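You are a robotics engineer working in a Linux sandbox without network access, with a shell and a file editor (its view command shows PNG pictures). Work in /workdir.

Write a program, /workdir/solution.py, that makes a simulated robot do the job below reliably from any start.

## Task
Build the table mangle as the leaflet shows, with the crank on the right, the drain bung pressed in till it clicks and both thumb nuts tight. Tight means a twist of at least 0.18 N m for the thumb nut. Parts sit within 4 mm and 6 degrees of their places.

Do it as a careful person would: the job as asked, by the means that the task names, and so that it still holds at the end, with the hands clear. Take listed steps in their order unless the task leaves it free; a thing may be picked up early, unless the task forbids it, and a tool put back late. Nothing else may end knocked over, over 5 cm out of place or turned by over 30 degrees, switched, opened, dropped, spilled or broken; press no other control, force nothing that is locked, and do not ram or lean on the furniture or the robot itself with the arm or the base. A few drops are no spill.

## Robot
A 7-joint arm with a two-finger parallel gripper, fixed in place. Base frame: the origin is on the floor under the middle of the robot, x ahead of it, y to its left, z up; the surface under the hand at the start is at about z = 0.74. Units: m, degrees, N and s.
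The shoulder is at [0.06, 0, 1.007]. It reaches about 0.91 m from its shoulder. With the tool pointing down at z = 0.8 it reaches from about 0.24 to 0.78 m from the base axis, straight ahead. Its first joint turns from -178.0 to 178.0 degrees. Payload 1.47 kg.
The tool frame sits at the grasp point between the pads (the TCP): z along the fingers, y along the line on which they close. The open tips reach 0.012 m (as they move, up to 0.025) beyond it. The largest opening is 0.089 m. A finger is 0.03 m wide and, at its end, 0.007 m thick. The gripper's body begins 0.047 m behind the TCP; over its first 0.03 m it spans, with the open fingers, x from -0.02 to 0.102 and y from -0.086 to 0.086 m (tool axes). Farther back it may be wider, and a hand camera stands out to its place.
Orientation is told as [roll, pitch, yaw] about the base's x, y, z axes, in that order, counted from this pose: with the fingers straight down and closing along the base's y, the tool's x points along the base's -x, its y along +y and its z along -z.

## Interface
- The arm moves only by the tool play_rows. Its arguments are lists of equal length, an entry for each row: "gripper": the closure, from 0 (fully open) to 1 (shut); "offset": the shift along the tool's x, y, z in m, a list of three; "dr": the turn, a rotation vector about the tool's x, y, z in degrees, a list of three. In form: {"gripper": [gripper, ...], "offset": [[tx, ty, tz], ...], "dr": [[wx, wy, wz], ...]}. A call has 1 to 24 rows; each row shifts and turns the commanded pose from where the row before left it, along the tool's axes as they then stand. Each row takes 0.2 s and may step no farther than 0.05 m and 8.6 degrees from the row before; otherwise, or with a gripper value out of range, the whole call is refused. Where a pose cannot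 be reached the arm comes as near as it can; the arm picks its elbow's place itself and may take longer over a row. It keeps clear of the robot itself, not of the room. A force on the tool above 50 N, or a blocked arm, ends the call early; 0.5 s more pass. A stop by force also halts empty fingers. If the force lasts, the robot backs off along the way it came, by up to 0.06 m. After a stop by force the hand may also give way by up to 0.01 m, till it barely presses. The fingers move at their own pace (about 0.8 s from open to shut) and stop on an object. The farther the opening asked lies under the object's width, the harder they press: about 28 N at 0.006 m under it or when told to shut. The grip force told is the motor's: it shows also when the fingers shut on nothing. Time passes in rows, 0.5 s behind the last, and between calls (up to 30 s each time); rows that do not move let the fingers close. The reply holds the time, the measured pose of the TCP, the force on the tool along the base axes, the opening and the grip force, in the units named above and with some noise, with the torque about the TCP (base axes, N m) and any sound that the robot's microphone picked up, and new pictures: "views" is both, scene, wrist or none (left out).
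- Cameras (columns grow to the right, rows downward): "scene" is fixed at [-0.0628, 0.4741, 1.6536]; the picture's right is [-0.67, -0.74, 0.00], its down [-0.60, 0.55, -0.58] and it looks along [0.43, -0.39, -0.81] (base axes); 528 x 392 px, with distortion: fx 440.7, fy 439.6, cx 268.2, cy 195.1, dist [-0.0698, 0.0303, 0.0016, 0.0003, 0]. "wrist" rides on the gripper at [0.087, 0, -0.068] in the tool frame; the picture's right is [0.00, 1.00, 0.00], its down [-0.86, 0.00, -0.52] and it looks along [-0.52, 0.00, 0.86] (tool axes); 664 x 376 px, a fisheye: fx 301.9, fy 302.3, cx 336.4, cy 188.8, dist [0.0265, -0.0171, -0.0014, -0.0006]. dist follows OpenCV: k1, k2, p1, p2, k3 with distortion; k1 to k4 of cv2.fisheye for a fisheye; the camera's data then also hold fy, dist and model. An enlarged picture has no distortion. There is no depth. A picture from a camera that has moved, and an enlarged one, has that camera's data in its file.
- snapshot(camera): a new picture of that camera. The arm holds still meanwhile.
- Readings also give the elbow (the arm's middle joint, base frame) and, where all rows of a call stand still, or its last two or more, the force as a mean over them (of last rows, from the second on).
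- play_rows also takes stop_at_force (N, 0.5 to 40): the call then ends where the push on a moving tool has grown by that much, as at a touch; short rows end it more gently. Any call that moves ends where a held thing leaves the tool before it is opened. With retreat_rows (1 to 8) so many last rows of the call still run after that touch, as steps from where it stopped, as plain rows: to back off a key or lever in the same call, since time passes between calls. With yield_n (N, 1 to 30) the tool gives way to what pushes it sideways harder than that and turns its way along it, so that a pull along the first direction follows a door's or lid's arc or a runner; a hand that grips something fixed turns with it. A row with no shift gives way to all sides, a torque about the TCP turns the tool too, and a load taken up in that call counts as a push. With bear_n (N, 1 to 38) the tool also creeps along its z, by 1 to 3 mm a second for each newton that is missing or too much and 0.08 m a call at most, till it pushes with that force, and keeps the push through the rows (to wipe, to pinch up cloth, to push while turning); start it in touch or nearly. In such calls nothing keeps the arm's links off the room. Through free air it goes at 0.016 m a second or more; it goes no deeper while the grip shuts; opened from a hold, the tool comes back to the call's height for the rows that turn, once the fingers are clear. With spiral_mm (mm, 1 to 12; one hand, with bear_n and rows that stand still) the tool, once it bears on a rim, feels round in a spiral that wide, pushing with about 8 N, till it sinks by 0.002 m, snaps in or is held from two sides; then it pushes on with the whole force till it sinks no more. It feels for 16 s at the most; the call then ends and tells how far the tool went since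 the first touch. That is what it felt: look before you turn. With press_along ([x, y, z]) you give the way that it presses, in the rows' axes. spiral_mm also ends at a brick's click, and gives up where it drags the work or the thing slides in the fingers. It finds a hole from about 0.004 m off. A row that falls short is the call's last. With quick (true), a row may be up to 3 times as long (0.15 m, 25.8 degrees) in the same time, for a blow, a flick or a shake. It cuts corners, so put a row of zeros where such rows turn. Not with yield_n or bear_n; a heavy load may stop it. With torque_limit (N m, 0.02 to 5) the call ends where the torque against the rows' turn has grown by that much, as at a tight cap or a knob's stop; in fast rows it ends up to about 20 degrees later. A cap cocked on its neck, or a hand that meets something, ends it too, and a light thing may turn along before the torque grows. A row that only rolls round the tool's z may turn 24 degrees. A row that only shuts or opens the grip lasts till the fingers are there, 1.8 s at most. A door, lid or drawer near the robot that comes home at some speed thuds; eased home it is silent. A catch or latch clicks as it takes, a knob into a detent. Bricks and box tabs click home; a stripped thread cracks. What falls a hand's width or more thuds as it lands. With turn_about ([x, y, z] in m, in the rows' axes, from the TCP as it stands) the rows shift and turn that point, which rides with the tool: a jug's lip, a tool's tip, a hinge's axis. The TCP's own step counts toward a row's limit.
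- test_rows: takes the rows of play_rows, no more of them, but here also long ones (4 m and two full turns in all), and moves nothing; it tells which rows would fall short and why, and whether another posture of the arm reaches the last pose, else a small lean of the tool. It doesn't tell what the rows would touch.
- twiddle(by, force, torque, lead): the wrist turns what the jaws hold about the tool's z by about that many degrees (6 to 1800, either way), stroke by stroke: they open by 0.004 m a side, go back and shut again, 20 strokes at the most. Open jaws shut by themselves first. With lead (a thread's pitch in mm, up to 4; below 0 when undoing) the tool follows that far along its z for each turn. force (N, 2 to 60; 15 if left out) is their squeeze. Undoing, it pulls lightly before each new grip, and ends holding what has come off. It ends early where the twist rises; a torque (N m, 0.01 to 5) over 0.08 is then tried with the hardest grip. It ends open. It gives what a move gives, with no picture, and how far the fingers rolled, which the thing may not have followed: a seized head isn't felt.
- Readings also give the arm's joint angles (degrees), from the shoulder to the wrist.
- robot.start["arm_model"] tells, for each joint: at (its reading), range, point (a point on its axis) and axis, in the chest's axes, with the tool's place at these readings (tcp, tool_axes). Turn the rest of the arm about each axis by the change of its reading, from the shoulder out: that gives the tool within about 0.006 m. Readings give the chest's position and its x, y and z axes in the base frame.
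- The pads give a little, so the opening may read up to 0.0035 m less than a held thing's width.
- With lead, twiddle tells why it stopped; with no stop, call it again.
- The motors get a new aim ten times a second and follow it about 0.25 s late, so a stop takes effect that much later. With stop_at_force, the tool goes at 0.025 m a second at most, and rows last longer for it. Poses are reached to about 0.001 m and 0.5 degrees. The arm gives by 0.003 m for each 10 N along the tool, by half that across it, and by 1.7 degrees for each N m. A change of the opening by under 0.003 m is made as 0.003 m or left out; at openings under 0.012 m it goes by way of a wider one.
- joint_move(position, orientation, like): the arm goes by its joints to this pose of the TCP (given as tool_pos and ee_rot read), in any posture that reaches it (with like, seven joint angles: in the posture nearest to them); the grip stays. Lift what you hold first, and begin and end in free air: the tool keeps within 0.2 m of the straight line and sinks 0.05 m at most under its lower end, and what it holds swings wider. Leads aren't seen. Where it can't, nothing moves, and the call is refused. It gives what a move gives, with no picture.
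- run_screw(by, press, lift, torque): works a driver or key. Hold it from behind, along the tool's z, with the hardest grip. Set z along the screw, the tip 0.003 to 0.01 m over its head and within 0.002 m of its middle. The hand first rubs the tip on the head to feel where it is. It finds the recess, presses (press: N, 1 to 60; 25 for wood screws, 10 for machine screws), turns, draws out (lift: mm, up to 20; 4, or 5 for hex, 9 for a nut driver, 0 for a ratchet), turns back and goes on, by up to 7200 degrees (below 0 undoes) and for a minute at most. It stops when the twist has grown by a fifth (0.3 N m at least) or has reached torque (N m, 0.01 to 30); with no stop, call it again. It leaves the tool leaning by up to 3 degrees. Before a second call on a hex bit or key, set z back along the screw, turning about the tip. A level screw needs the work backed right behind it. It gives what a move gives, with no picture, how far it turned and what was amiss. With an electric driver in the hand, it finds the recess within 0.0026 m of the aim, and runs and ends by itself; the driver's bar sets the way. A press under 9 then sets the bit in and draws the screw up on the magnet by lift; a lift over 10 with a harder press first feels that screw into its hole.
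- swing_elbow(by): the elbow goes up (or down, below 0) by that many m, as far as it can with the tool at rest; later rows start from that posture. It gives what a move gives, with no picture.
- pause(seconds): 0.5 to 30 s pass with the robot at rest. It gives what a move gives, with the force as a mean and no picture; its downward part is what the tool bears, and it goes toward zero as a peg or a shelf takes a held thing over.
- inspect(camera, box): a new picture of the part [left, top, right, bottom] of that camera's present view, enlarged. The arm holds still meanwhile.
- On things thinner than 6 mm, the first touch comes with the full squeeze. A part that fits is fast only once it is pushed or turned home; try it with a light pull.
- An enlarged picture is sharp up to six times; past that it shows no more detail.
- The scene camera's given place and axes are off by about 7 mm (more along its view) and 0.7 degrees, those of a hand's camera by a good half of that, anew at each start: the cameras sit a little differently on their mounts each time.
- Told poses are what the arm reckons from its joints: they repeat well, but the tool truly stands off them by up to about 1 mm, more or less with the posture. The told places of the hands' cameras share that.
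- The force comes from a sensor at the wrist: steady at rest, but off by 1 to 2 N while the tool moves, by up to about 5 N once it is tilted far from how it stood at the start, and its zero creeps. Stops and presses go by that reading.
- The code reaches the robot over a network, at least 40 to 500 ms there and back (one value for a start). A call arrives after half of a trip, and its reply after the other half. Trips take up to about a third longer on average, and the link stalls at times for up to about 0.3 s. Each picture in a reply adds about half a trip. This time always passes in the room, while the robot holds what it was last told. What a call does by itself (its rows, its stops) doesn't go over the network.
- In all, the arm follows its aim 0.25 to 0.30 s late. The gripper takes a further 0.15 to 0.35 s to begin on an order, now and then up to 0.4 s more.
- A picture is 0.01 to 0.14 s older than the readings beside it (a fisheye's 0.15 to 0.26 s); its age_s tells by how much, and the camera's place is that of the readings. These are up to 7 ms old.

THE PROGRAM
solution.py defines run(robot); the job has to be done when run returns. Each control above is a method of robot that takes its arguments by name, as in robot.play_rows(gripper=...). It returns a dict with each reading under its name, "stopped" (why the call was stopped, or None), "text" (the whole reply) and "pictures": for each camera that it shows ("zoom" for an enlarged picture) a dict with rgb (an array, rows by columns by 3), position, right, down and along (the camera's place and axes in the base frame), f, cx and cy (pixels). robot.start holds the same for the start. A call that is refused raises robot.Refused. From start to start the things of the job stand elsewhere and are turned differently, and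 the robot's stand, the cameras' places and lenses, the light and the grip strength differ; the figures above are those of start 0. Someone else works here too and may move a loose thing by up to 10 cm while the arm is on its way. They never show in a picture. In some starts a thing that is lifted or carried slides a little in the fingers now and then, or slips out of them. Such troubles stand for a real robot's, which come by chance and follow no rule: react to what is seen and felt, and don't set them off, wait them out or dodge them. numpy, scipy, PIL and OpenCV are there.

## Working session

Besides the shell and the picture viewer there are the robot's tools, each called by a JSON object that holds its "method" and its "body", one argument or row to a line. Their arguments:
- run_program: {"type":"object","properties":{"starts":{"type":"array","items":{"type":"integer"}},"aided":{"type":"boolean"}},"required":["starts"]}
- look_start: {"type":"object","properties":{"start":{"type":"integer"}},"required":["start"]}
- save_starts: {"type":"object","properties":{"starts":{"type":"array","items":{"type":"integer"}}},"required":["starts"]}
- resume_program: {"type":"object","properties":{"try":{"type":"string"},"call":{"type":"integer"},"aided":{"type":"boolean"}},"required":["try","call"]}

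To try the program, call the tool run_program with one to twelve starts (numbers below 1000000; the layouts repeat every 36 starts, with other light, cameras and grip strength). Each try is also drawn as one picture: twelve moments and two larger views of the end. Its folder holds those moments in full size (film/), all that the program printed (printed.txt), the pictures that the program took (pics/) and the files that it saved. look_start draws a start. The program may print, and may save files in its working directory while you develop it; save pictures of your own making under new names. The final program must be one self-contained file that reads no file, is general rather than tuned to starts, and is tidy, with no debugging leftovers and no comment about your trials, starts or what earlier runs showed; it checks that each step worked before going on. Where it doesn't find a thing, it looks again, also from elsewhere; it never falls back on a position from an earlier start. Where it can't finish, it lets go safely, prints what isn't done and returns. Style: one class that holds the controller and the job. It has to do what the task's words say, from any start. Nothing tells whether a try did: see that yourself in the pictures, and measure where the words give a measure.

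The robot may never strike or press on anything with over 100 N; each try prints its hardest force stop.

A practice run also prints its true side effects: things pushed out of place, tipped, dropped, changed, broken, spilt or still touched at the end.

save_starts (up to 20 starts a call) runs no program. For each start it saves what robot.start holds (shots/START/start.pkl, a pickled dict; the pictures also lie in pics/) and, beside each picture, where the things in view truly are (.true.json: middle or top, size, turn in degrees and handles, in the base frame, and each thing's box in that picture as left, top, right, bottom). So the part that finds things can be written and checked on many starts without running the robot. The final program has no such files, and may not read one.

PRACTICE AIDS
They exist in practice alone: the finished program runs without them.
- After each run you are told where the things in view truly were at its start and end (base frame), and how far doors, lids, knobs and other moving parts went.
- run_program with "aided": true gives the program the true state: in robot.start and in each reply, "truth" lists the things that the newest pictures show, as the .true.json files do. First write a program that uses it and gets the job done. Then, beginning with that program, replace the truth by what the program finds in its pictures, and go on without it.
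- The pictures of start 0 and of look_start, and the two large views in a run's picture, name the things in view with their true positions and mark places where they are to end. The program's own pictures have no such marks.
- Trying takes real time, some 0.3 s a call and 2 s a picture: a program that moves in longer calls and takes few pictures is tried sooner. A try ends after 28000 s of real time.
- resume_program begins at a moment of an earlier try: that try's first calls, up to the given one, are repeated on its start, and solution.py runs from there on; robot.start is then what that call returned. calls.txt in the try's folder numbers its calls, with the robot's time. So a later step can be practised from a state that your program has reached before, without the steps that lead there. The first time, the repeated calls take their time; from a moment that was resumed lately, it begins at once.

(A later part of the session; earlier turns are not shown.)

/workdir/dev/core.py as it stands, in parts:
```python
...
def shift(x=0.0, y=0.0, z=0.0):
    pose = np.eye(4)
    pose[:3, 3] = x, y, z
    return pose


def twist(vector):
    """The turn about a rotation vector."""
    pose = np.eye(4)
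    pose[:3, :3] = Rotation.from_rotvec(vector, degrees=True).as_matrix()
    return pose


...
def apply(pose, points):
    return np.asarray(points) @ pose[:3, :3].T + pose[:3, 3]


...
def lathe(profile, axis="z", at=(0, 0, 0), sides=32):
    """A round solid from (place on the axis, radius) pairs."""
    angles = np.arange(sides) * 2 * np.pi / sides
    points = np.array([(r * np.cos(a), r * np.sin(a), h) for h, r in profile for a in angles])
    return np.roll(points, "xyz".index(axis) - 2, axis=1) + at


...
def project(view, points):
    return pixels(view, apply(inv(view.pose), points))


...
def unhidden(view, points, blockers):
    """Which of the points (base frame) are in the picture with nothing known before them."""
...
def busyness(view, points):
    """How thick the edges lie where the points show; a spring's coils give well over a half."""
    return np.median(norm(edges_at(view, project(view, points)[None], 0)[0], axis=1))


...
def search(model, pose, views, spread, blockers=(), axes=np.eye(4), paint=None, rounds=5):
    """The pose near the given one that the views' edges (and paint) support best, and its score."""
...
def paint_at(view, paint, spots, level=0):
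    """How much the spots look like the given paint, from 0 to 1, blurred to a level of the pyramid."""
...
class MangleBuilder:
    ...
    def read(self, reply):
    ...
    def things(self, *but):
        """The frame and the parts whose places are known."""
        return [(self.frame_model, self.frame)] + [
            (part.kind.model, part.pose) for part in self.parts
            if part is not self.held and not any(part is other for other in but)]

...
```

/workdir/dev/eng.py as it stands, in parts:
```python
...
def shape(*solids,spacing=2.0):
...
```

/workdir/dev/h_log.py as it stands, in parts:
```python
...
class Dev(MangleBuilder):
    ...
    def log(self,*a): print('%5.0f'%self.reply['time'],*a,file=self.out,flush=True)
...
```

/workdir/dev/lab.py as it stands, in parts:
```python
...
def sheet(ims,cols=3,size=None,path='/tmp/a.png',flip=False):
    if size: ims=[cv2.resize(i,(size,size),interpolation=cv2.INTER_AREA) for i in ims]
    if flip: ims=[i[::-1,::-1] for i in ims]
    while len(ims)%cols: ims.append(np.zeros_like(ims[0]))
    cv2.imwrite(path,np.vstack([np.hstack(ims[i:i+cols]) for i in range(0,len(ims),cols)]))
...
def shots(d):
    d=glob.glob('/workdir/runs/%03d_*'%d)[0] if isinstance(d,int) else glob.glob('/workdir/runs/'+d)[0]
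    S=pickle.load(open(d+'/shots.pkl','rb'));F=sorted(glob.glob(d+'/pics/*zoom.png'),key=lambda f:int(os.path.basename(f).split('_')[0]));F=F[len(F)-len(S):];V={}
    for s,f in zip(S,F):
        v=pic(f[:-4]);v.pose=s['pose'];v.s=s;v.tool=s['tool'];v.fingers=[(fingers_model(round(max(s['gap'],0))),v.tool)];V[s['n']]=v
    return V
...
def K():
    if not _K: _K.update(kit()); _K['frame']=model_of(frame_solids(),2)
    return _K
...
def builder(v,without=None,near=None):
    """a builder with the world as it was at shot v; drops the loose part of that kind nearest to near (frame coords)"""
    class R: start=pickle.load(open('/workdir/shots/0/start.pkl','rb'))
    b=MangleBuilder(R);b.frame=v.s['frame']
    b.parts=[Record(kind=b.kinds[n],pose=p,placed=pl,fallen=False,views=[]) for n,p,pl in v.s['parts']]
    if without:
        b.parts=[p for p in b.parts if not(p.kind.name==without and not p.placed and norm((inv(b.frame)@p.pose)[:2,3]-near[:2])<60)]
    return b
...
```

```bash
cd /workdir; cat src/c_vision.py
```

```text
# ---------------------------------------------------------------- pictures

def view_of(picture):
    """A picture with its camera's pose as told."""
    u, _, w = np.linalg.svd(np.array([picture["right"], picture["down"], picture["along"]]).T)
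    pose = shift(*np.array(picture["position"]) * 1000)
    pose[:3, :3] = u @ w
    rgb = np.asarray(picture["rgb"], np.float32)
    return Record(pose=pose, lens=picture.get("model"), dist=picture.get("dist"),
                  focal=np.array([picture["f"], picture.get("fy", picture["f"])]),
                  centre=np.array([picture["cx"], picture["cy"]]), size=np.array(rgb.shape[1::-1]),
                  tone=cv2.GaussianBlur(np.log(rgb + 25), (0, 0), 0.8), fingers=[], edges=None, paint=None)


def pixels(view, points):
    """Where points, given in the camera's axes, show in its picture."""
    x, y, z = np.moveaxis(points, -1, 0)
    if view.lens == "fisheye":
        radius = np.hypot(x, y) + 1e-9
        angle = np.arctan2(radius, z)
        scale = angle * np.polyval([*view.dist[::-1], 1], angle ** 2) / radius
    else:
        scale = 1 / np.maximum(z, 1)
        if view.lens == "radial":
            k1, k2, _, _, k3 = view.dist
            scale = scale * np.polyval([k3, k2, k1, 1], np.minimum((x * x + y * y) * scale ** 2, 1.5))
    return np.stack([x * scale, y * scale], -1) * view.focal + view.centre


def project(view, points):
    return pixels(view, apply(inv(view.pose), points))


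def in_picture(view, spots, border=0):
    return ((spots > border) & (spots < view.size - 1 - border)).all(-1)


def sample(image, spots):
    spots = spots.astype(np.float32)
    return cv2.remap(image, spots[..., 0], spots[..., 1], cv2.INTER_LINEAR)


def unhidden(view, points, blockers):
    """Which of the points (base frame) are in the picture with nothing known before them."""
    clear = in_picture(view, project(view, points), 4)
    eye = view.pose[:3, 3]
    rays = unit(points - eye)
    for model, pose in [*blockers, *view.fingers]:
        middle = apply(pose, model.middle) - eye
        near = clear & ((rays @ middle) ** 2 > middle @ middle - model.radius ** 2)
        if near.any():
            back = inv(pose)
            clear[near] = ~hidden_by(model, apply(back, eye), apply(back, points[near]))
    return clear


def outline(view, model, pose, blockers, most):
    """The edge points that the view shows (base frame), their outward normals in the picture,
    and which of them lie on the model's rim."""
    eye = apply(inv(pose), view.pose[:3, 3])
    ray = eye - model.points
    left, right = (ray * model.left).sum(1) > 0, (ray * model.right).sum(1) > 0
    index = np.flatnonzero(np.where(model.sharp, left | right, left ^ right))
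    index = index[in_picture(view, project(view, apply(pose, model.points[index])), 4)]
    index = index[::1 + len(index) // (2 * most)]
    index = index[~hidden_by(model, eye, model.points[index])]
    index = index[unhidden(view, apply(pose, model.points[index]), blockers)]
    points = apply(pose, model.points[index])
    along, outward = (project(view, points + 0.1 * way[index] @ pose[:3, :3].T) - project(view, points)
                      for way in (model.tangents, model.left + model.right))
    normals = unit(along[:, ::-1] * [1, -1])
    normals[(normals * outward).sum(1) < 0] *= -1
    return points, normals, (left ^ right)[index]


def pyramid(field):
    """The field blurred by 1, 2, 4, 8 and 16 pixels; each level is half the size of the one before."""
    levels = [cv2.GaussianBlur(field.astype(np.float32), (0, 0), 1)]
    while len(levels) < 5:
        levels.append(cv2.GaussianBlur(cv2.pyrDown(levels[-1]), (0, 0), 0.75))
    return levels


def edges_at(view, spots, level):
    """Edge strength and direction (as a doubled angle) at the spots, blurred to a level of the pyramid."""
    if view.edges is None:
        dy, dx = np.gradient(view.tone, axis=(0, 1))
        field = np.dstack([(dx * dx - dy * dy).sum(2), 2 * (dx * dy).sum(2)])
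        view.edges = pyramid(field / ((dx * dx + dy * dy).sum(2)[..., None] + 0.035 ** 2))
    return sample(view.edges[level], spots / 2 ** level) * max(1, 2 ** level / 2.5)


def busyness(view, points):
    """How thick the edges lie where the points show; a spring's coils give well over a half."""
    return np.median(norm(edges_at(view, project(view, points)[None], 0)[0], axis=1))


def nearest_edges(view, spots, normals, reach):
    """The offset along each normal to the likeliest edge within reach; NaN where there is none."""
    steps = np.arange(-reach - 1, reach + 2)
    line = spots[:, None] + steps[:, None] * normals[:, None]
    along = normals[:, None, ::-1] * [1, -1]
    tone = sum(sample(view.tone, line + k * along) for k in (-1.5, 0, 1.5)) / 3
    slope = norm(tone[:, 2:] - tone[:, :-2], axis=2)
    before, here, after = slope[:, :-2], slope[:, 1:-1], slope[:, 2:]
    peaks = (here >= after) & (here > before) & (here > 0.05)
    merit = peaks * np.minimum(here, 0.3 + 0.1 * here) * np.exp(-0.5 * (steps[2:-2] / (0.6 * reach)) ** 2)
    best = np.arange(len(spots)), merit.argmax(1)
    bend = np.minimum(before[best] - 2 * here[best] + after[best], -1e-9)
    offset = steps[2:-2][best[1]] + 0.5 * (before[best] - after[best]) / bend
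    return np.where(peaks.any(1), offset, np.nan)


def nudged(pose, pivot, change):
    """The pose shifted along and turned about the pivot's axes."""
    return pivot @ shift(*change[:3]) @ twist(change[3:]) @ inv(pivot) @ pose


def pixel_rates(view, points, normals, pivot):
    """How fast edge points move along their normals with each of the six changes about the pivot."""
    axes = pivot[:3, :3].T
    motions = [*np.broadcast_to(axes[:, None], (3, *points.shape)),
               *np.radians(np.cross(axes[:, None], points - pivot[:3, 3]))]
    moved = project(view, points + 0.01 * np.array(motions)) - project(view, points)
    return (moved * normals).sum(2).T / 0.01


def pivot_of(model, pose, axes):
    """The axes, moved to the model's middle unless they have a place of their own."""
    return axes if axes[:3, 3].any() else shift(*apply(pose, model.middle)) @ axes


def search(model, pose, views, spread, blockers=(), axes=np.eye(4), paint=None, rounds=5):
    """The pose near the given one that the views' edges (and paint) support best, and its score."""
    chance = np.random.default_rng(0)
    spread = np.array(spread, float)
    score = 0.0
    for _ in range(rounds):
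        pivot = pivot_of(model, pose, axes)
        changes = chance.uniform(-1, 1, (240, 6)) * spread
        changes[0] = 0
        turns = Rotation.from_rotvec(changes[:, 3:], degrees=True).as_matrix().transpose(0, 2, 1)
        total, count = np.zeros(len(changes)), 0
        for view in views:
            points, normals, rim = outline(view, model, pose, blockers, 120)
            if len(points) < 12:
                continue
            spots = pixels(view, apply(inv(view.pose) @ pivot,
                                       apply(inv(pivot), points) @ turns + changes[:, None, :3]))
            wander = np.sqrt(((spots - spots[0]) ** 2).sum(2).mean())
            level = int(np.clip(np.round(np.log2(wander / 4 + 0.1)), 0, 4))
            doubled = np.c_[normals[:, 0] ** 2 - normals[:, 1] ** 2, 2 * normals[:, 0] * normals[:, 1]]
            total += (edges_at(view, spots, level) * doubled).sum((1, 2))
            if paint:
                step = (1 + 2 ** level) * normals * rim[:, None]
                inside, outside = (paint_at(view, paint, spots + s * step, level) for s in SIDES)
                total += (inside - 0.7 * outside).sum(1)
            count += len(points)
        if not count:
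            return pose, 0.0
        pose, score = nudged(pose, pivot, changes[total.argmax()]), total.max() / count
        spread *= 0.55
    return pose, score


def fit(model, pose, views, doubt, blockers=(), axes=np.eye(4), reaches=(5, 4, 3, 3), mount_doubt=None):
    """Draws the model's edges onto the views' edges by weighted least squares.

    doubt is how far off each of the six changes may be. With mount_doubt the cameras' common
    mounting error is fitted too and the views are put right. Gives the pose, the share of edge
    points that then lie on an edge (support), and that share among those that fix x or y (firm).
    """
    doubt = np.r_[doubt, np.zeros(6) if mount_doubt is None else mount_doubt]
    moved = np.zeros(12)
    for reach in reaches:
        pivot = pivot_of(model, pose, axes)
        rates, offsets = [np.zeros((0, 12))], [np.zeros(0)]
        for view in views:
            points, normals, _ = outline(view, model, pose, blockers, 700)
            if len(points):
                offsets.append(nearest_edges(view, project(view, points), normals, reach))
                rates.append(np.c_[pixel_rates(view, points, normals, pivot),
                                   -pixel_rates(view, points, normals, view.pose)] * doubt)
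        rates, offsets, step = np.vstack(rates), np.concatenate(offsets), np.zeros(12)
        found = np.isfinite(offsets)
        if found.sum() < 12:
            return Record(pose=pose, support=0.0, firm=0.0, count=len(offsets))
        for _ in range(5):
            misfit = (offsets - rates @ step)[found]
            weighted = rates[found].T * min(1, 60 / found.sum()) / (1 + (misfit / max(0.7, reach / 4)) ** 2)
            step = np.linalg.solve(weighted @ rates[found] + np.eye(12), weighted @ offsets[found] - moved)
        moved += step
        pose = nudged(pose, pivot, step[:6] * doubt[:6])
        for view in views if mount_doubt is not None else ():
            view.pose = nudged(view.pose, view.pose, step[6:] * doubt[6:])
    near = max(1.3, 0.45 * min(view.focal[0] / norm(view.pose[:3, 3] - pivot[:3, 3]) for view in views))
    hits, bearing = abs(offsets - rates @ step) < near, rates[:, :2] ** 2 + 1e-9
    return Record(pose=pose, support=hits.mean(), firm=(hits @ bearing / bearing.sum(0)).min(), count=len(hits))


# Ranges of red over green, green over blue and brightness (logarithms), told from the board's wood.
PAINTS = {"red": ((0.2, 3), (-0.6, -0.08), (-3, 1)),
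          "gold": ((-0.1, 0.5), (0.22, 2), (-3, 1)),
          "black": ((-0.2, 0.1), (-0.4, -0.06), (-3, -0.7)),
          "wire": ((-0.14, 0.06), (-0.35, -0.07), (-3, 1)),
          "steel": ((-0.16, -0.03), (-0.35, -0.15), (-0.7, 1)),
          "slate": ((-0.28, -0.13), (-0.4, -0.21), (-1.1, -0.05)),
          "cream": ((-0.11, 0), (-0.18, -0.05), (-0.3, 1)),
          "copper": ((0.12, 0.42), (-0.1, 0.22), (-1.3, -0.2)),
          "blue": ((-0.8, 0.1), (-1.2, -0.33), (-2, 0.3))}
PAINT_SOFTNESS = (0.05, 0.06, 0.25)
WOOD = (0.1, 0.23)


def wood_among(colours):
    """The colour of the board: the commonest of the bright, mildly warm ones."""
    woody = colours[(abs(colours[:, :2] - WOOD) < (0.12, 0.13)).all(1) & (colours[:, 2] > 4.5)]
    if len(woody) < 0.04 * len(colours):
        return np.array([*WOOD, 5.25])
    return np.median(woody[woody[:, 2] >= np.percentile(woody[:, 2], 35)], axis=0)


def paint_at(view, paint, spots, level=0):
    """How much the spots look like the given paint, from 0 to 1, blurred to a level of the pyramid."""
    if view.paint != paint:
        red, green, blue = cv2.split(view.tone)
        colours, field = (red - green, green - blue, green), np.ones_like(red)
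        wood = wood_among(np.column_stack([colour[::4, ::4].ravel() for colour in colours]))
        for colour, (low, high), softness in zip(colours, (PAINTS[paint] + wood[:, None]).tolist(), PAINT_SOFTNESS):
            field = np.minimum(field, 0.5 + np.minimum(colour - low, high - colour) / softness)
        view.paint, view.painted = paint, pyramid(np.maximum(field, 0))
    return sample(view.painted[level], spots / 2 ** level)


def paint_spots(views, kind, rest, grid, blockers, count):
    """The score, place and turn of the spots on a level grid where a part's outline best fits its paint."""
    seen, painted = np.full(grid.shape[:2], 0.3), np.zeros(grid.shape[:2])
    for view in views:
        clear = unhidden(view, grid.reshape(-1, 3), blockers).reshape(seen.shape)
        seen += clear
        painted += clear * paint_at(view, kind.paint, project(view, grid))
    cell = norm(grid[0, 1, :2] - grid[0, 0, :2])
    half = abs(rest[:2, :3]) @ kind.size / 2 + 2
    steps = np.arange(-round(norm(half) / cell) - 4, round(norm(half) / cell) + 5) * cell
    turns = [0] if kind.small else range(0, 180, 10)
    scores = []
    for turn in turns:
        beyond = (abs(np.dstack(np.meshgrid(steps, steps)) @ spin("z", turn)[:2, :2]) - half).max(2)
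        inner, ring = beyond < 0, (beyond > 3) & (beyond < 13)
        scores.append(cv2.filter2D(painted / seen, -1, inner / inner.sum() - ring / ring.sum()))
    best, spots = np.max(scores, axis=0), []
    while len(spots) < count and best.max() > 0.12:
        row, column = np.unravel_index(best.argmax(), best.shape)
        turn = turns[np.argmax([score[row, column] for score in scores])]
        spots.append((best[row, column], grid[row, column], turn))
        best[norm(grid - grid[row, column], axis=2) < 20 + half.max() / 2] = 0
    return spots
```

View /tmp/a.png

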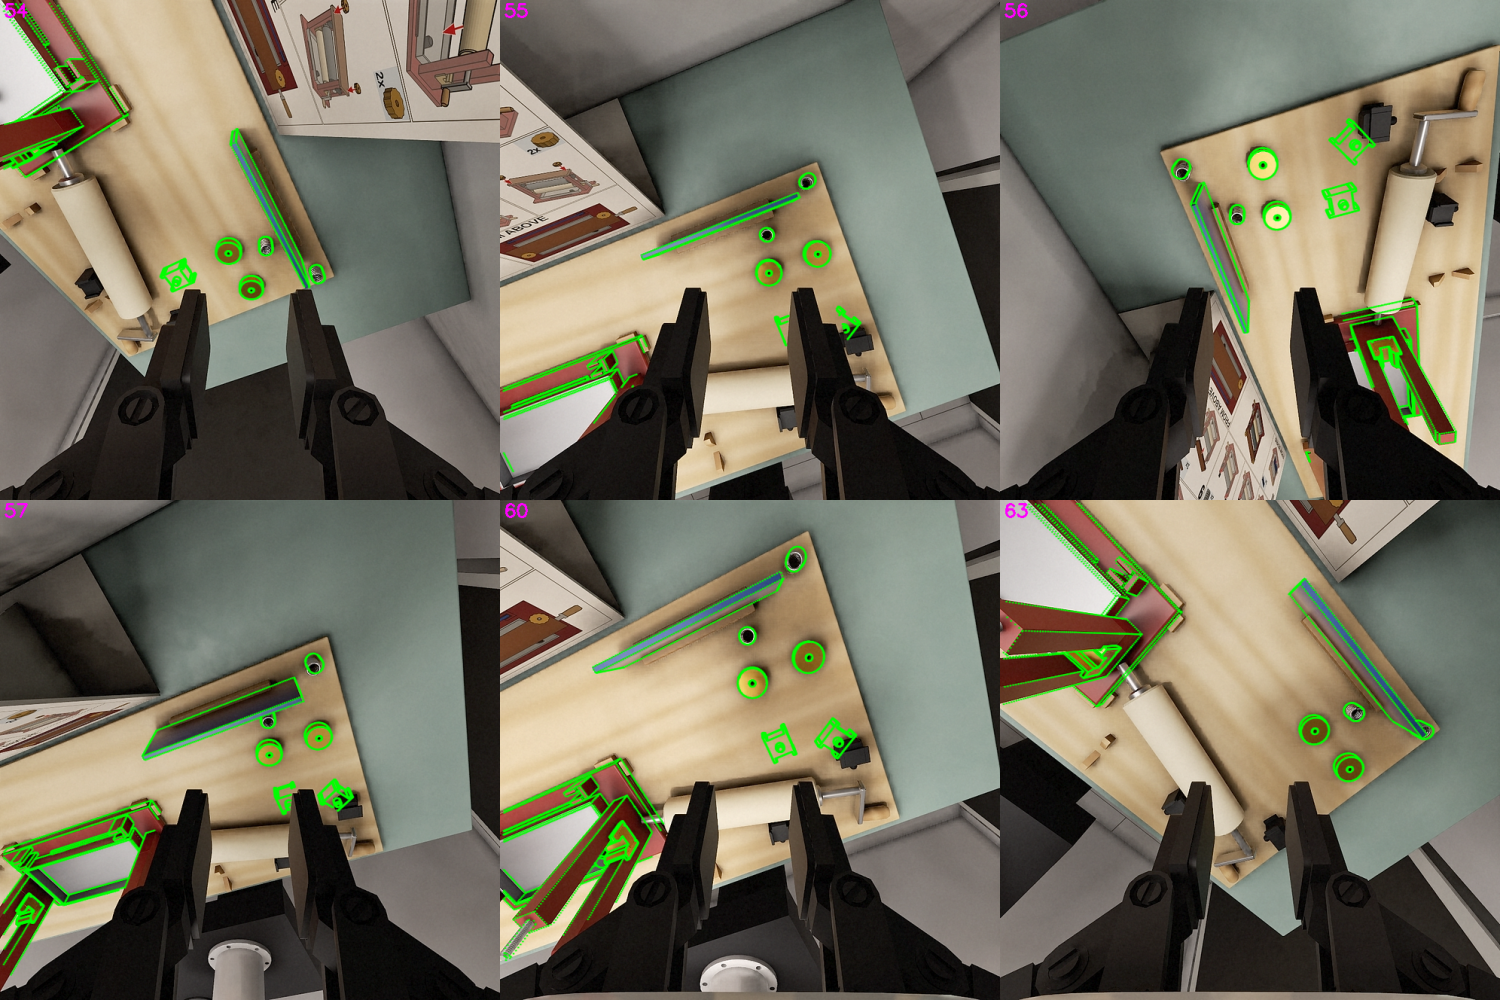

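```bash
cd /workdir; cat > dev/t17.py <<'EOF'
# busyness of logged fallen spring matches
exec(open('/workdir/dev/lab.py').read())
import re
for d in sorted(glob.glob('/workdir/runs/0[23]*')):
    if not os.path.exists(d+'/log.txt') or not os.path.exists(d+'/shots.pkl'): continue
    L=[l for l in open(d+'/log.txt') if 'match spring' in l and 'pics' in l]
    if not L: continue
    V=shots(os.path.basename(d))
    for l in L[:14]:
        m=re.search(r'spring ([\d.]+) sup ([\d.]+) n (\d+) \[(.*?)\|(.*?)\] pics (\[.*\])',l)
        if float(m[1])<0.4: continue
        T=shift(*map(float,m[4].split()))@twist(np.array(list(map(float,m[5].split()))));vs=[V[n] for n in eval(m[6])]
        b=builder(vs[-1]);P=b.frame@T;pts=apply(P,lathe(product(range(4,19,2),(2,4,6)),sides=12));bl=[x for x in b.things() if x[0] is not b.kinds['spring'].model]
        r=[]
        for v in vs:
            u=unhidden(v,pts,bl)
            if u.mean()>0.5: r.append(busyness(v,pts[u]))
        print(d[-11:],m[1],m[2],m[3],apply(T,b.kinds['spring'].core).round(),len(vs),np.round(r,2))
EOF
python3 dev/t17.py
```

```text
/029_start4 0.52 0.58 185 [-86.  17.  26.] 4 []
/029_start4 0.77 0.67 123 [-97. 204. -11.] 4 [0.31]
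031_start31 0.48 0.56 211 [-85.  28.  27.] 4 [0.61 0.65]
031_start31 0.59 0.62 360 [79. 36. 39.] 4 [0.61 0.13 0.4  0.41]
031_start31 0.47 0.54 302 [-68.  35.  37.] 4 [0.66 0.51 0.72]
031_start31 0.50 0.63 267 [-31.  29.  61.] 4 [0.49 0.51 0.54]
031_start31 0.63 0.62 359 [79. 36. 40.] 4 [0.62 0.13 0.42 0.41]
031_start31 0.40 0.54 365 [198. 199.  -1.] 4 [0.51 0.42 0.39 0.5 ]
031_start31 0.79 0.79 123 [-303.  242.   -4.] 4 [0.25]
031_start31 0.47 0.60 167 [-69.  32.  18.] 4 [0.42 0.43]
031_start31 0.48 0.55 305 [-68.  34.  36.] 4 [0.64 0.59 0.69]
031_start31 0.52 0.67 263 [-27.  30.  68.] 4 [0.52 0.56]
031_start31 0.61 0.61 363 [79. 36. 41.] 4 [0.59 0.12 0.39 0.35]
031_start31 0.41 0.50 371 [ 13. 198.  -0.] 4 [0.09 0.4  0.15]
033_start34 0.95 0.86 314 [176.  -8.  10.] 3 [0.66 0.77 0.75]
033_start34 0.83 0.89 364 [240.  65.   9.] 3 [0.8  0.6  0.75]
033_start35 0.56 0.75 362 [239. -23.  10.] 3 [0.64 0.57 0.64]
033_start37 0.74 0.80 363 [271.   5.  10.] 3 [0.69 0.59 0.69]
033_start37 0.73 0.89 116 [-73.  36.  15.] 4 []
033_start37 0.53 0.72 365 [244.   3.   7.] 3 [0.73 0.65 0.6 ]
033_start37 0.40 0.62 362 [240.  36.   7.] 3 [0.78 0.74 0.76]
033_start37 0.46 0.70 354 [240.  64.   7.] 3 [0.72 0.54 0.75]
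033_start37 0.48 0.68 365 [239.  65.   6.] 3 [0.68 0.74 0.75]
033_start37 0.41 0.66 363 [241.  66.   6.] 3 [0.69 0.73 0.77]
033_start37 0.46 0.67 365 [241.  67.   6.] 3 [0.73 0.7  0.75]
033_start37 0.48 0.71 362 [240.  66.   7.] 3 [0.78 0.68 0.72]
033_start37 0.53 0.74 360 [240.  65.   7.] 3 [0.71 0.62 0.75]
033_start37 0.44 0.60 280 [69. 31. 22.] 6 [0.29 0.21 0.22 0.42 0.26]
034_start39 0.41 0.55 355 [-72.  37.  38.] 4 [0.77 0.22 0.72 0.36]
034_start39 0.42 0.80 80 [71. -4. 25.] 4 [0.59]
034_start39 0.41 0.64 118 [304. 256.   5.] 4 [0.56]
034_start39 0.44 0.66 367 [203. 200.   1.] 4 [0.76 0.58 0.83]
034_start39 0.87 0.83 122 [525.  87.   6.] 4 [0.31]
034_start39 0.43 0.57 241 [75. 36. 35.] 6 [0.65 0.61 0.13 0.18]
034_start39 0.48 0.63 363 [-78.  37.  37.] 6 [0.14 0.64 0.22]
034_start39 0.46 0.56 372 [-194.  199.    0.] 6 [0.38 0.27 0.37]
034_start39 0.47 0.62 368 [-78.  36.  37.] 6 [0.15 0.65 0.21]
034_start39 0.46 0.56 359 [75. 37. 38.] 6 [0.69 0.13 0.17]
034_start40 0.76 0.85 370 [159. 123.   9.] 3 [0.75 0.58 0.73]
034_start40 0.51 0.82 160 [80. 22. 15.] 4 []
034_start40 0.46 0.60 265 [-74.  37.  36.] 4 [0.07 0.78 0.42]
034_start40 0.50 0.63 363 [-202.  199.   -2.] 4 [0.49 0.37 0.47 0.37]
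034_start40 0.97 0.82 369 [-85. 110.   8.] 4 [0.47 0.66 0.65 0.72]
034_start40 0.80 0.81 366 [-85. 110.  10.] 3 [0.7  0.7  0.69]
034_start40 0.76 0.82 124 [514.  84.   7.] 4 [0.25]
034_start40 0.78 0.86 361 [ -8. 113.  10.] 3 [0.71 0.54 0.63]
034_start44 0.67 0.74 371 [173.  99.  11.] 3 [0.79 0.62 0.64]
034_start44 0.61 0.90 67 [507.  67.   9.] 4 [0.03]
034_start44 0.43 0.64 274 [62. 37. 35.] 4 [0.22 0.71 0.21]
034_start44 0.54 0.77 78 [522.  43.   3.] 4 [0.07]
034_start44 0.54 0.67 123 [254. 231.  -6.] 4 [0.08]
034_start44 1.06 0.81 119 [190. 206.  -0.] 4 [0.33]
034_start44 0.45 0.63 240 [-234.  204.    2.] 6 [0.28 0.66]
034_start44 0.44 0.57 345 [46. 28. 61.] 6 [0.19 0.46 0.47 0.63]
034_start47 0.84 0.82 364 [240. -25.  12.] 3 [0.72 0.55 0.6 ]
034_start47 0.63 1.00 54 [521.  72.   4.] 4 [0.22]
034_start47 0.42 0.55 365 [-201.  199.   -2.] 4 [0.43 0.37 0.38 0.23]
034_start47 0.60 0.66 360 [-135.  195.   13.] 4 [0.36 0.37 0.35 0.63]
034_start47 0.47 0.64 321 [75. 34. 40.] 4 [0.77 0.62 0.42]
```

```bash
cd /workdir; grep -n "SLIP spring" -A30 runs/034_start39/log.txt | grep "SLIP\|match\|stock" | cut -c1-170 | head -20;  grep -n "SLIP spring" -A30 runs/034_start44/log.txt | grep "SLIP\|match\|stock" | cut -c1-170 | head -20
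```

```text
329: 1933   SLIP spring after 10.4 s, 264 mm [-9.3 105.9 54.3 | -0.2 -0.2 90.0] call 791
334- 1964     match spring 0.41 sup 0.55 n 355 [-61.1 37.0 38.0 | -0.6 -90.0 -0.6] pics [198, 199, 200, 201]
335- 1964     match spring 0.42 sup 0.80 n 80 [76.1 -11.0 18.4 | -23.1 -49.0 -46.7] pics [198, 199, 200, 201]
336- 1964     match spring 0.41 sup 0.64 n 118 [308.2 245.5 4.8 | -53.3 -78.1 -53.3] pics [198, 199, 200, 201]
337- 1964     match spring 0.44 sup 0.66 n 367 [192.9 197.7 -2.1 | -100.2 -11.2 -136.5] pics [198, 199, 200, 201]
338- 1964     match spring 0.87 sup 0.83 n 122 [535.4 87.0 6.3 | -1.2 -90.0 -1.2] pics [198, 199, 200, 201]
339- 1964   stock () {'fallen': True} ['spring[535.4 87.0 6.3 | -1.2 -90.0 -1.2]'] missing [] 13.2s
341- 2008   stock () {} ['spring[-191.9 -123.7 -1.1 | 0.0 0.0 -19.9]'] missing [] 0.8s
343- 2037   stock () {} [] missing ['spring'] 0.7s
344- 2051   stock () {} [] missing ['spring'] 0.8s
345- 2051     match spring 0.43 sup 0.57 n 241 [65.6 34.1 29.7 | -5.4 58.6 9.6] pics [211, 212, 213, 214, 215, 216]
346- 2051     match spring 0.33 sup 0.45 n 359 [189.5 197.8 -1.2 | 127.2 -0.1 127.2] pics [211, 212, 213, 214, 215, 216]
347- 2051     match spring 0.48 sup 0.63 n 363 [-67.8 36.1 34.0 | -2.0 -72.3 -2.8] pics [211, 212, 213, 214, 215, 216]
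348- 2051     match spring 0.35 sup 0.82 n 50 [533.6 247.4 8.4 | 33.1 -85.5 33.1] pics [211, 212, 213, 214, 215, 216]
349- 2051     match spring 0.46 sup 0.56 n 372 [-205.3 200.2 0.4 | 124.6 -5.7 124.6] pics [211, 212, 213, 214, 215, 216]
350- 2051     match spring 0.35 sup 0.55 n 238 [6.6 29.1 20.3 | -127.1 -0.3 -127.1] pics [211, 212, 213, 214, 215, 216]
351- 2051     match spring 0.47 sup 0.62 n 368 [-67.8 36.2 34.5 | -109.7 1.5 141.2] pics [211, 212, 213, 214, 215, 216]
352- 2051     match spring 0.34 sup 0.44 n 360 [36.1 29.6 63.1 | -1.6 -90.0 -1.6] pics [211, 212, 213, 214, 215, 216]
353- 2051     match spring 0.46 sup 0.56 n 359 [64.7 35.8 34.9 | -105.9 -3.7 -141.6] pics [211, 212, 213, 214, 215, 216]
354- 2051     match spring 0.35 sup 0.51 n 367 [-80.8 29.2 61.0 | 127.1 -0.4 127.1] pics [211, 212, 213, 214, 215, 216]
163:  896   SLIP spring after 7.9 s, 360 mm [-146.6 107.5 93.2 | 0.0 -0.3 89.6] call 418
168-  923     match spring 0.61 sup 0.90 n 67 [515.7 71.8 5.4 | 88.1 23.7 -125.8] pics [95, 96, 97, 98]
169-  923     match spring 0.43 sup 0.64 n 274 [72.1 34.2 31.0 | -7.8 -65.8 -11.9] pics [95, 96, 97, 98]
170-  923     match spring 0.54 sup 0.77 n 78 [528.4 34.6 0.4 | -34.1 -70.0 -44.0] pics [95, 96, 97, 98]
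171-  923     match spring 0.54 sup 0.67 n 123 [260.2 229.4 -15.0 | -48.1 6.2 158.6] pics [95, 96, 97, 98]
172-  923     match spring 1.06 sup 0.81 n 119 [180.4 202.0 -0.0 | -115.1 -22.7 -115.1] pics [95, 96, 97, 98]
173-  923   stock () {'fallen': True} ['spring[515.7 71.8 5.4 | 88.1 23.7 -125.8]'] missing [] 19.0s
175-  965   stock () {} [] missing ['spring'] 2.3s
176-  979   stock () {} [] missing ['spring'] 1.7s
177-  979     match spring 0.37 sup 0.56 n 291 [-78.6 18.7 35.6 | -68.0 -70.1 -68.0] pics [102, 103, 104, 105, 106, 107]
178-  979     match spring 0.33 sup 0.53 n 238 [82.0 14.5 32.6 | -13.8 -40.0 -36.5] pics [102, 103, 104, 105, 106, 107]
179-  979     match spring 0.45 sup 0.63 n 240 [-232.1 213.8 -1.8 | 48.4 -59.0 67.7] pics [102, 103, 104, 105, 106, 107]
180-  979     match spring 0.38 sup 0.66 n 245 [11.8 27.0 13.1 | -11.2 24.6 48.2] pics [102, 103, 104, 105, 106, 107]
181-  979     match spring 0.30 sup 0.45 n 363 [-134.4 199.5 0.2 | -0.3 -90.0 -0.3] pics [102, 103, 104, 105, 106, 107]
182-  979     match spring 0.32 sup 0.58 n 371 [28.9 33.4 33.7 | 127.0 -0.5 127.0] pics [102, 103, 104, 105, 106, 107]
183-  979     match spring 0.44 sup 0.57 n 345 [57.0 28.4 60.6 | -0.3 -90.0 -0.3] pics [102, 103, 104, 105, 106, 107]
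184-  979     match spring 0.33 sup 0.50 n 368 [-9.8 29.1 61.8 | -0.5 -90.0 -0.5] pics [102, 103, 104, 105, 106, 107]
185-  979     match spring 0.36 sup 0.50 n 363 [16.2 27.8 58.4 | -0.1 -90.0 -0.1] pics [102, 103, 104, 105, 106, 107]
186-  979     match spring 0.50 sup 0.60 n 365 [81.8 37.4 39.7 | 0.1 -90.0 0.1] pics [102, 103, 104, 105, 106, 107]
187-  979     match spring 0.37 sup 0.49 n 360 [-57.3 36.8 38.6 | -126.6 -1.5 -126.6] pics [102, 103, 104, 105, 106, 107]
```

```bash
cd /workdir; cat > /tmp/v.py <<'EOF'
exec(open('/workdir/dev/lab.py').read())
ims=[]
for run,ns,p in (('034_start39',(198,199,200,201),(9,95,8)),('034_start44',(95,96,97,98),(-120,90,8))):
    V=shots(run)
    for n in ns:
        v=V[n];u=project(v,apply(v.s['frame'],np.array(p,float))).astype(int);im=v.rgb[...,::-1].copy();pa=(255*paint_at(v,'wire',np.dstack(np.meshgrid(np.arange(im.shape[1]),np.arange(im.shape[0]))).astype(float))).clip(0,255).astype(np.uint8)
        c=lambda I:cv2.resize(cv2.getRectSubPix(I,(200,200),(float(u[0]),float(u[1]))),(380,380))
        ims.append((c(im),c(np.dstack([pa]*3))))
sheet([i[0] for i in ims[:4]]+[i[1] for i in ims[:4]]+[i[0] for i in ims[4:]]+[i[1] for i in ims[4:]],4)
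EOF
python3 /tmp/v.py
```

```text
(no output)
```

View /tmp/a.png

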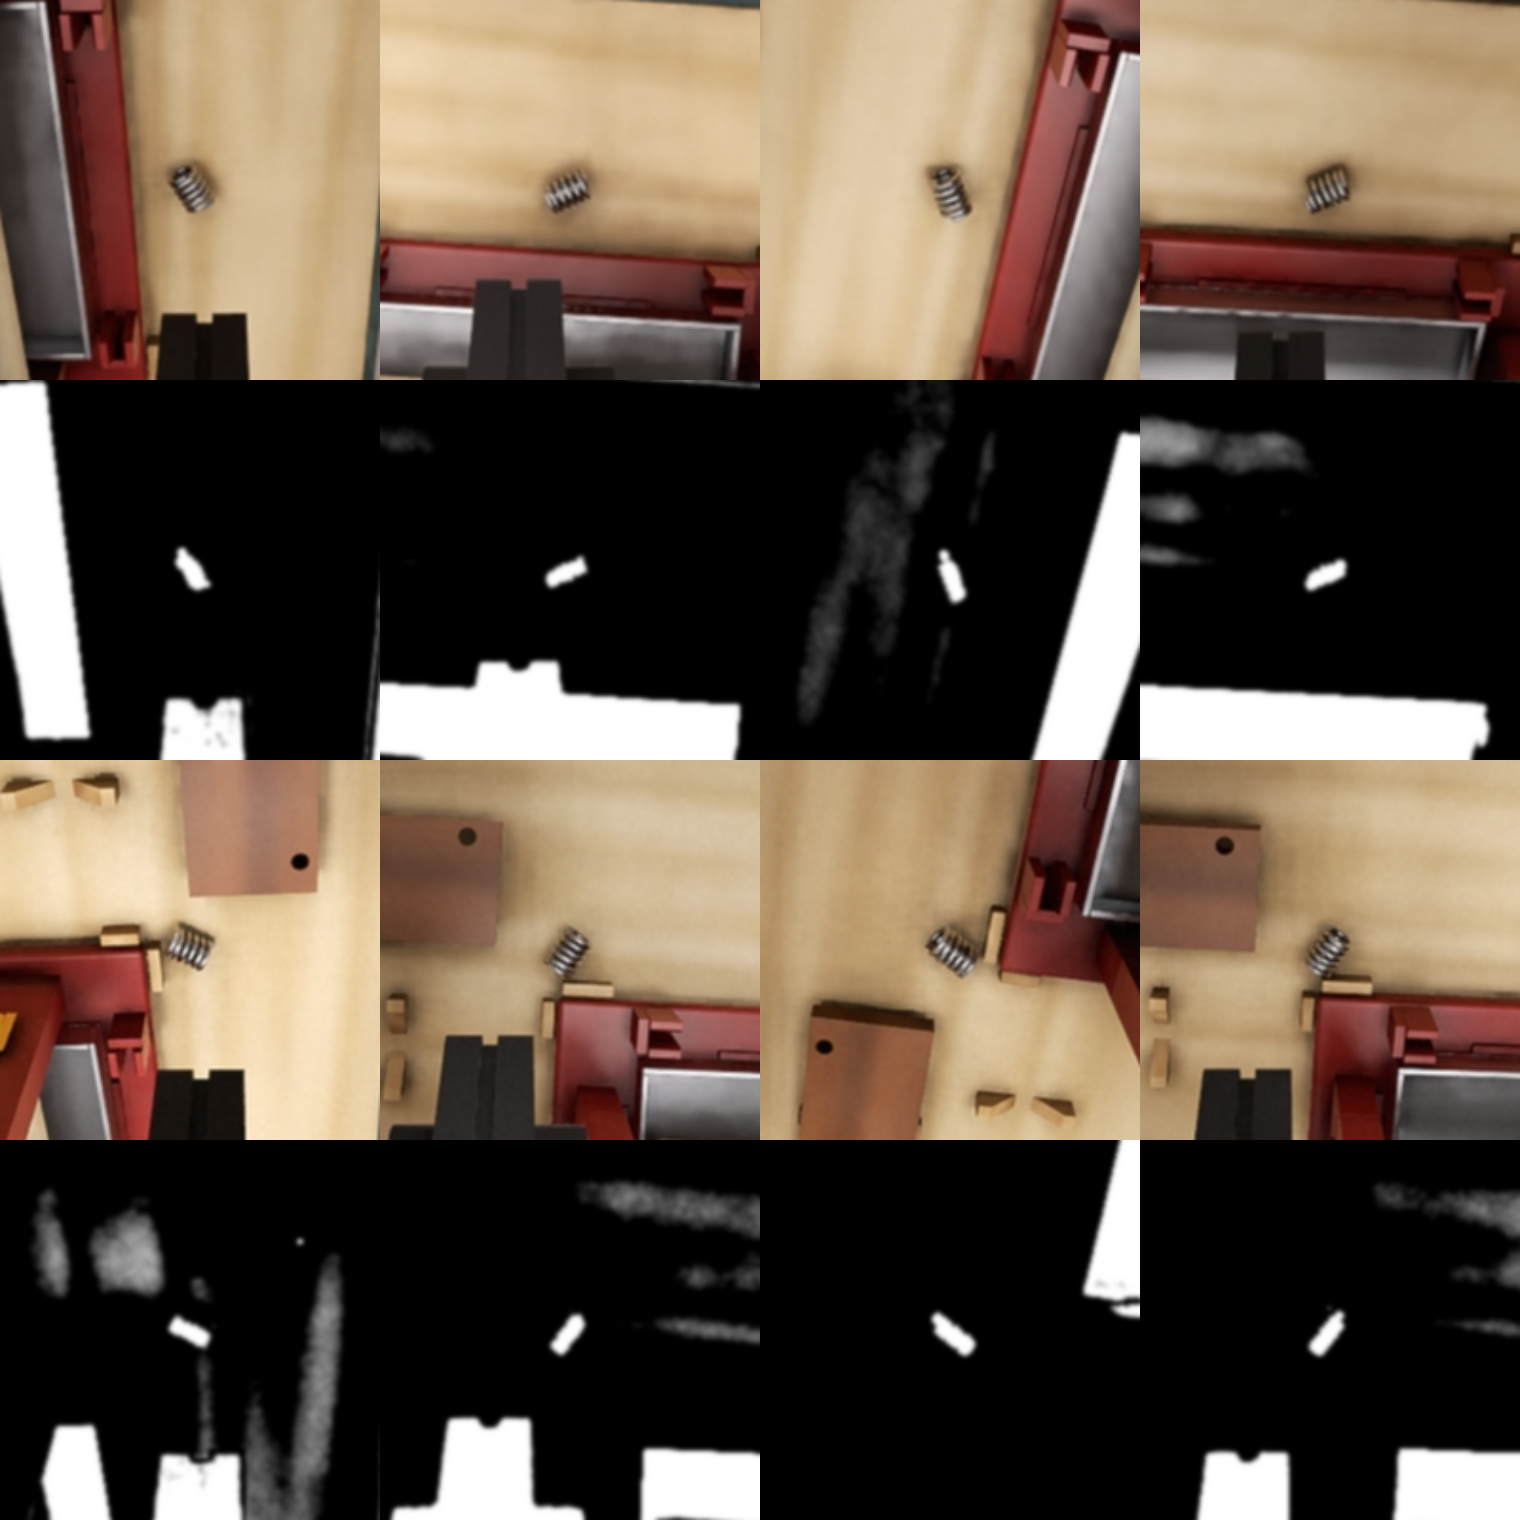

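```bash
cd /workdir; cat > dev/falls.py <<'EOF'
# list of recorded falls: (run, kind, pics, lost_at, true middle) in frame coords
exec(open('/workdir/dev/lab.py').read())
import re
def pose(s): a,b=s.split('|');return shift(*map(float,a.split()))@twist(np.array(list(map(float,b.split()))))
out=[]
for d in sorted(glob.glob('/workdir/runs/0[23]*')):
    if not os.path.exists(d+'/log.txt') or not os.path.exists(d+'/shots.pkl'): continue
    L=open(d+'/log.txt').read().split('\n')
    for i,l in enumerate(L):
        m=re.search(r'SLIP (.*?) after.*\[(.*?)\]',l)
        if not m: continue
        k=K()[m[1]];pics=None;true=None;ok=False
        for x in L[i+1:]:
            if 'SLIP' in x or '==' in x: break
            mm=re.search(r'match %s .*\[(.*?\|.*?)\] pics (\[.*\])'%m[1],x)
            if mm:
                p=eval(mm[2])
                if len(p)==4 and not pics: pics=p
                if len(p)==3: true=pose(mm[1])
            if 'picked' in x: ok=True;break
        if pics: out.append((os.path.basename(d),m[1],pics,apply(pose(m[2]),k.model.middle).round().tolist(),apply(true,k.core).round().tolist() if ok and true is not None else None))
for o in out: print(o)
EOF
python3 dev/falls.py
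```

```text
('025_start0', 'guard', [4, 5, 6, 7], [180.0, 136.0, 152.0], [179.0, 153.0, 31.0])
('028_start0', 'guard', [4, 5, 6, 7], [157.0, 132.0, 256.0], [161.0, 146.0, 26.0])
('029_start23', 'block', [52, 53, 54, 55], [-51.0, 106.0, 91.0], [40.0, 100.0, 14.0])
('029_start23', 'bar', [84, 85, 86, 87], [-188.0, 121.0, 81.0], [-243.0, 123.0, 15.0])
('029_start23', 'nut', [104, 105, 106, 107], [-115.0, 112.0, 103.0], [-56.0, 80.0, 10.0])
('031_start22', 'bung', [47, 48, 49, 50], [-123.0, -78.0, 179.0], None)
('031_start24', 'bung', [25, 26, 27, 28], [-35.0, 90.0, 146.0], None)
('031_start24', 'bung', [39, 40, 41, 42], [-35.0, 83.0, 70.0], None)
('031_start24', 'bearing', [111, 112, 113, 114], [23.0, 110.0, 69.0], [108.0, 111.0, 13.0])
('031_start24', 'crank roller', [129, 130, 131, 132], [66.0, 117.0, 116.0], [76.0, 103.0, 23.0])
('031_start24', 'plain roller', [145, 146, 147, 148], [-57.0, 118.0, 78.0], None)
('031_start25', 'bung', [25, 26, 27, 28], [-68.0, 99.0, 146.0], [-15.0, 128.0, 8.0])
('031_start25', 'block', [70, 71, 72, 73], [297.0, 26.0, 72.0], [376.0, -13.0, 13.0])
('031_start25', 'block', [90, 91, 92, 93], [150.0, 1.0, 246.0], [317.0, -15.0, 13.0])
('031_start25', 'nut', [122, 123, 124, 125], [-6.0, 112.0, 151.0], [43.0, 86.0, 8.0])
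('031_start26', 'bung', [39, 40, 41, 42], [61.0, -101.0, 188.0], None)
('031_start27', 'block', [48, 49, 50, 51], [277.0, 30.0, 72.0], [302.0, 50.0, 15.0])
('031_start29', 'pan', [13, 14, 15, 16], [-30.0, 134.0, 65.0], [-72.0, 136.0, 20.0])
('031_start29', 'bung', [29, 30, 31, 32], [-61.0, -100.0, 166.0], [-86.0, -114.0, 8.0])
('031_start29', 'bearing', [47, 48, 49, 50], [-146.0, 109.0, 68.0], [-113.0, 109.0, 14.0])
('031_start30', 'bung', [28, 29, 30, 31], [-72.0, -105.0, 107.0], None)
('031_start31', 'bearing', [23, 24, 25, 26], [-111.0, 18.0, 237.0], [-188.0, 79.0, 35.0])
('031_start31', 'crank roller', [43, 44, 45, 46], [272.0, 13.0, 201.0], None)
('032_start26', 'pan', [33, 34, 35, 36], [-294.0, -78.0, 40.0], [-292.0, -79.0, 10.0])
('032_start26', 'pan', [58, 59, 60, 61], [0.0, -1.0, 66.0], None)
('033_start35', 'bearing', [27, 28, 29, 30], [180.0, 15.0, 45.0], [181.0, 15.0, 15.0])
('033_start35', 'nut', [77, 78, 79, 80], [-145.0, 109.0, 171.0], [-145.0, 114.0, 9.0])
('033_start37', 'spring', [74, 75, 76, 77], [127.0, 19.0, 235.0], [244.0, 3.0, 7.0])
('033_start38', 'plain roller', [62, 63, 64, 65], [0.0, 56.0, 237.0], None)
('033_start45', 'bearing', [30, 31, 32, 33], [54.0, 111.0, 68.0], None)
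('033_start45', 'bearing', [40, 41, 42, 43], [113.0, 109.0, 44.0], [114.0, 106.0, 14.0])
('033_start45', 'crank roller', [58, 59, 60, 61], [253.0, -89.0, 54.0], [224.0, -105.0, 28.0])
('033_start45', 'crank roller', [68, 69, 70, 71], [269.0, -2.0, 216.0], [235.0, -60.0, 23.0])
('033_start45', 'bar', [123, 124, 125, 126], [-85.0, 122.0, 125.0], [-147.0, 119.0, 12.0])
('033_start45', 'guard', [145, 146, 147, 148], [0.0, 103.0, 86.0], [-4.0, 126.0, 3.0])
('034_start39', 'pan', [13, 14, 15, 16], [-241.0, 109.0, 86.0], [-247.0, 98.0, 45.0])
('034_start39', 'bung', [126, 127, 128, 129], [35.0, 10.0, 108.0], [25.0, 20.0, 27.0])
('034_start39', 'plain roller', [166, 167, 168, 169], [-87.0, 117.0, 157.0], [-126.0, 138.0, 35.0])
('034_start39', 'block', [184, 185, 186, 187], [105.0, -0.0, 250.0], [361.0, 90.0, 17.0])
('034_start39', 'spring', [198, 199, 200, 201], [-9.0, 106.0, 65.0], [-82.0, 34.0, 33.0])
('034_start40', 'bung', [31, 32, 33, 34], [-62.0, 120.0, 153.0], [-62.0, 121.0, 8.0])
('034_start40', 'plain roller', [61, 62, 63, 64], [0.0, 59.0, 239.0], [5.0, 92.0, 22.0])
('034_start40', 'block', [81, 82, 83, 84], [167.0, 110.0, 72.0], [163.0, 98.0, 19.0])
('034_start40', 'block', [91, 92, 93, 94], [-51.0, 111.0, 78.0], [4.0, 112.0, 17.0])
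('034_start40', 'spring', [112, 113, 114, 115], [-120.0, 107.0, 105.0], [-8.0, 113.0, 10.0])
('034_start40', 'nut', [150, 151, 152, 153], [23.0, 111.0, 141.0], [39.0, 122.0, 8.0])
('034_start41', 'plain roller', [44, 45, 46, 47], [0.0, 117.0, 77.0], [-17.0, 128.0, 22.0])
('034_start41', 'block', [65, 66, 67, 68], [321.0, 5.0, 71.0], None)
('034_start42', 'pan', [13, 14, 15, 16], [-1.0, 134.0, 65.0], [-36.0, 136.0, 10.0])
('034_start42', 'nut', [72, 73, 74, 75], [-35.0, 111.0, 150.0], [-5.0, 112.0, 9.0])
('034_start42', 'guard', [90, 91, 92, 93], [54.0, 113.0, 86.0], None)
('034_start44', 'plain roller', [37, 38, 39, 40], [-258.0, 118.0, 78.0], [-265.0, 76.0, 34.0])
('034_start44', 'block', [52, 53, 54, 55], [80.0, 110.0, 72.0], [153.0, 111.0, 13.0])
('034_start44', 'spring', [95, 96, 97, 98], [-147.0, 107.0, 104.0], [75.0, 37.0, 36.0])
('034_start46', 'bearing', [30, 31, 32, 33], [-119.0, 38.0, 217.0], [-148.0, 74.0, 13.0])
('034_start46', 'crank roller', [54, 55, 56, 57], [290.0, 118.0, 96.0], None)
('034_start47', 'pan', [13, 14, 15, 16], [-290.0, -80.0, 39.0], [-291.0, -79.0, 10.0])
('034_start47', 'plain roller', [64, 65, 66, 67], [-201.0, 118.0, 78.0], [-254.0, 120.0, 43.0])
('034_start47', 'spring', [98, 99, 100, 101], [-133.0, 70.0, 210.0], None)
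```

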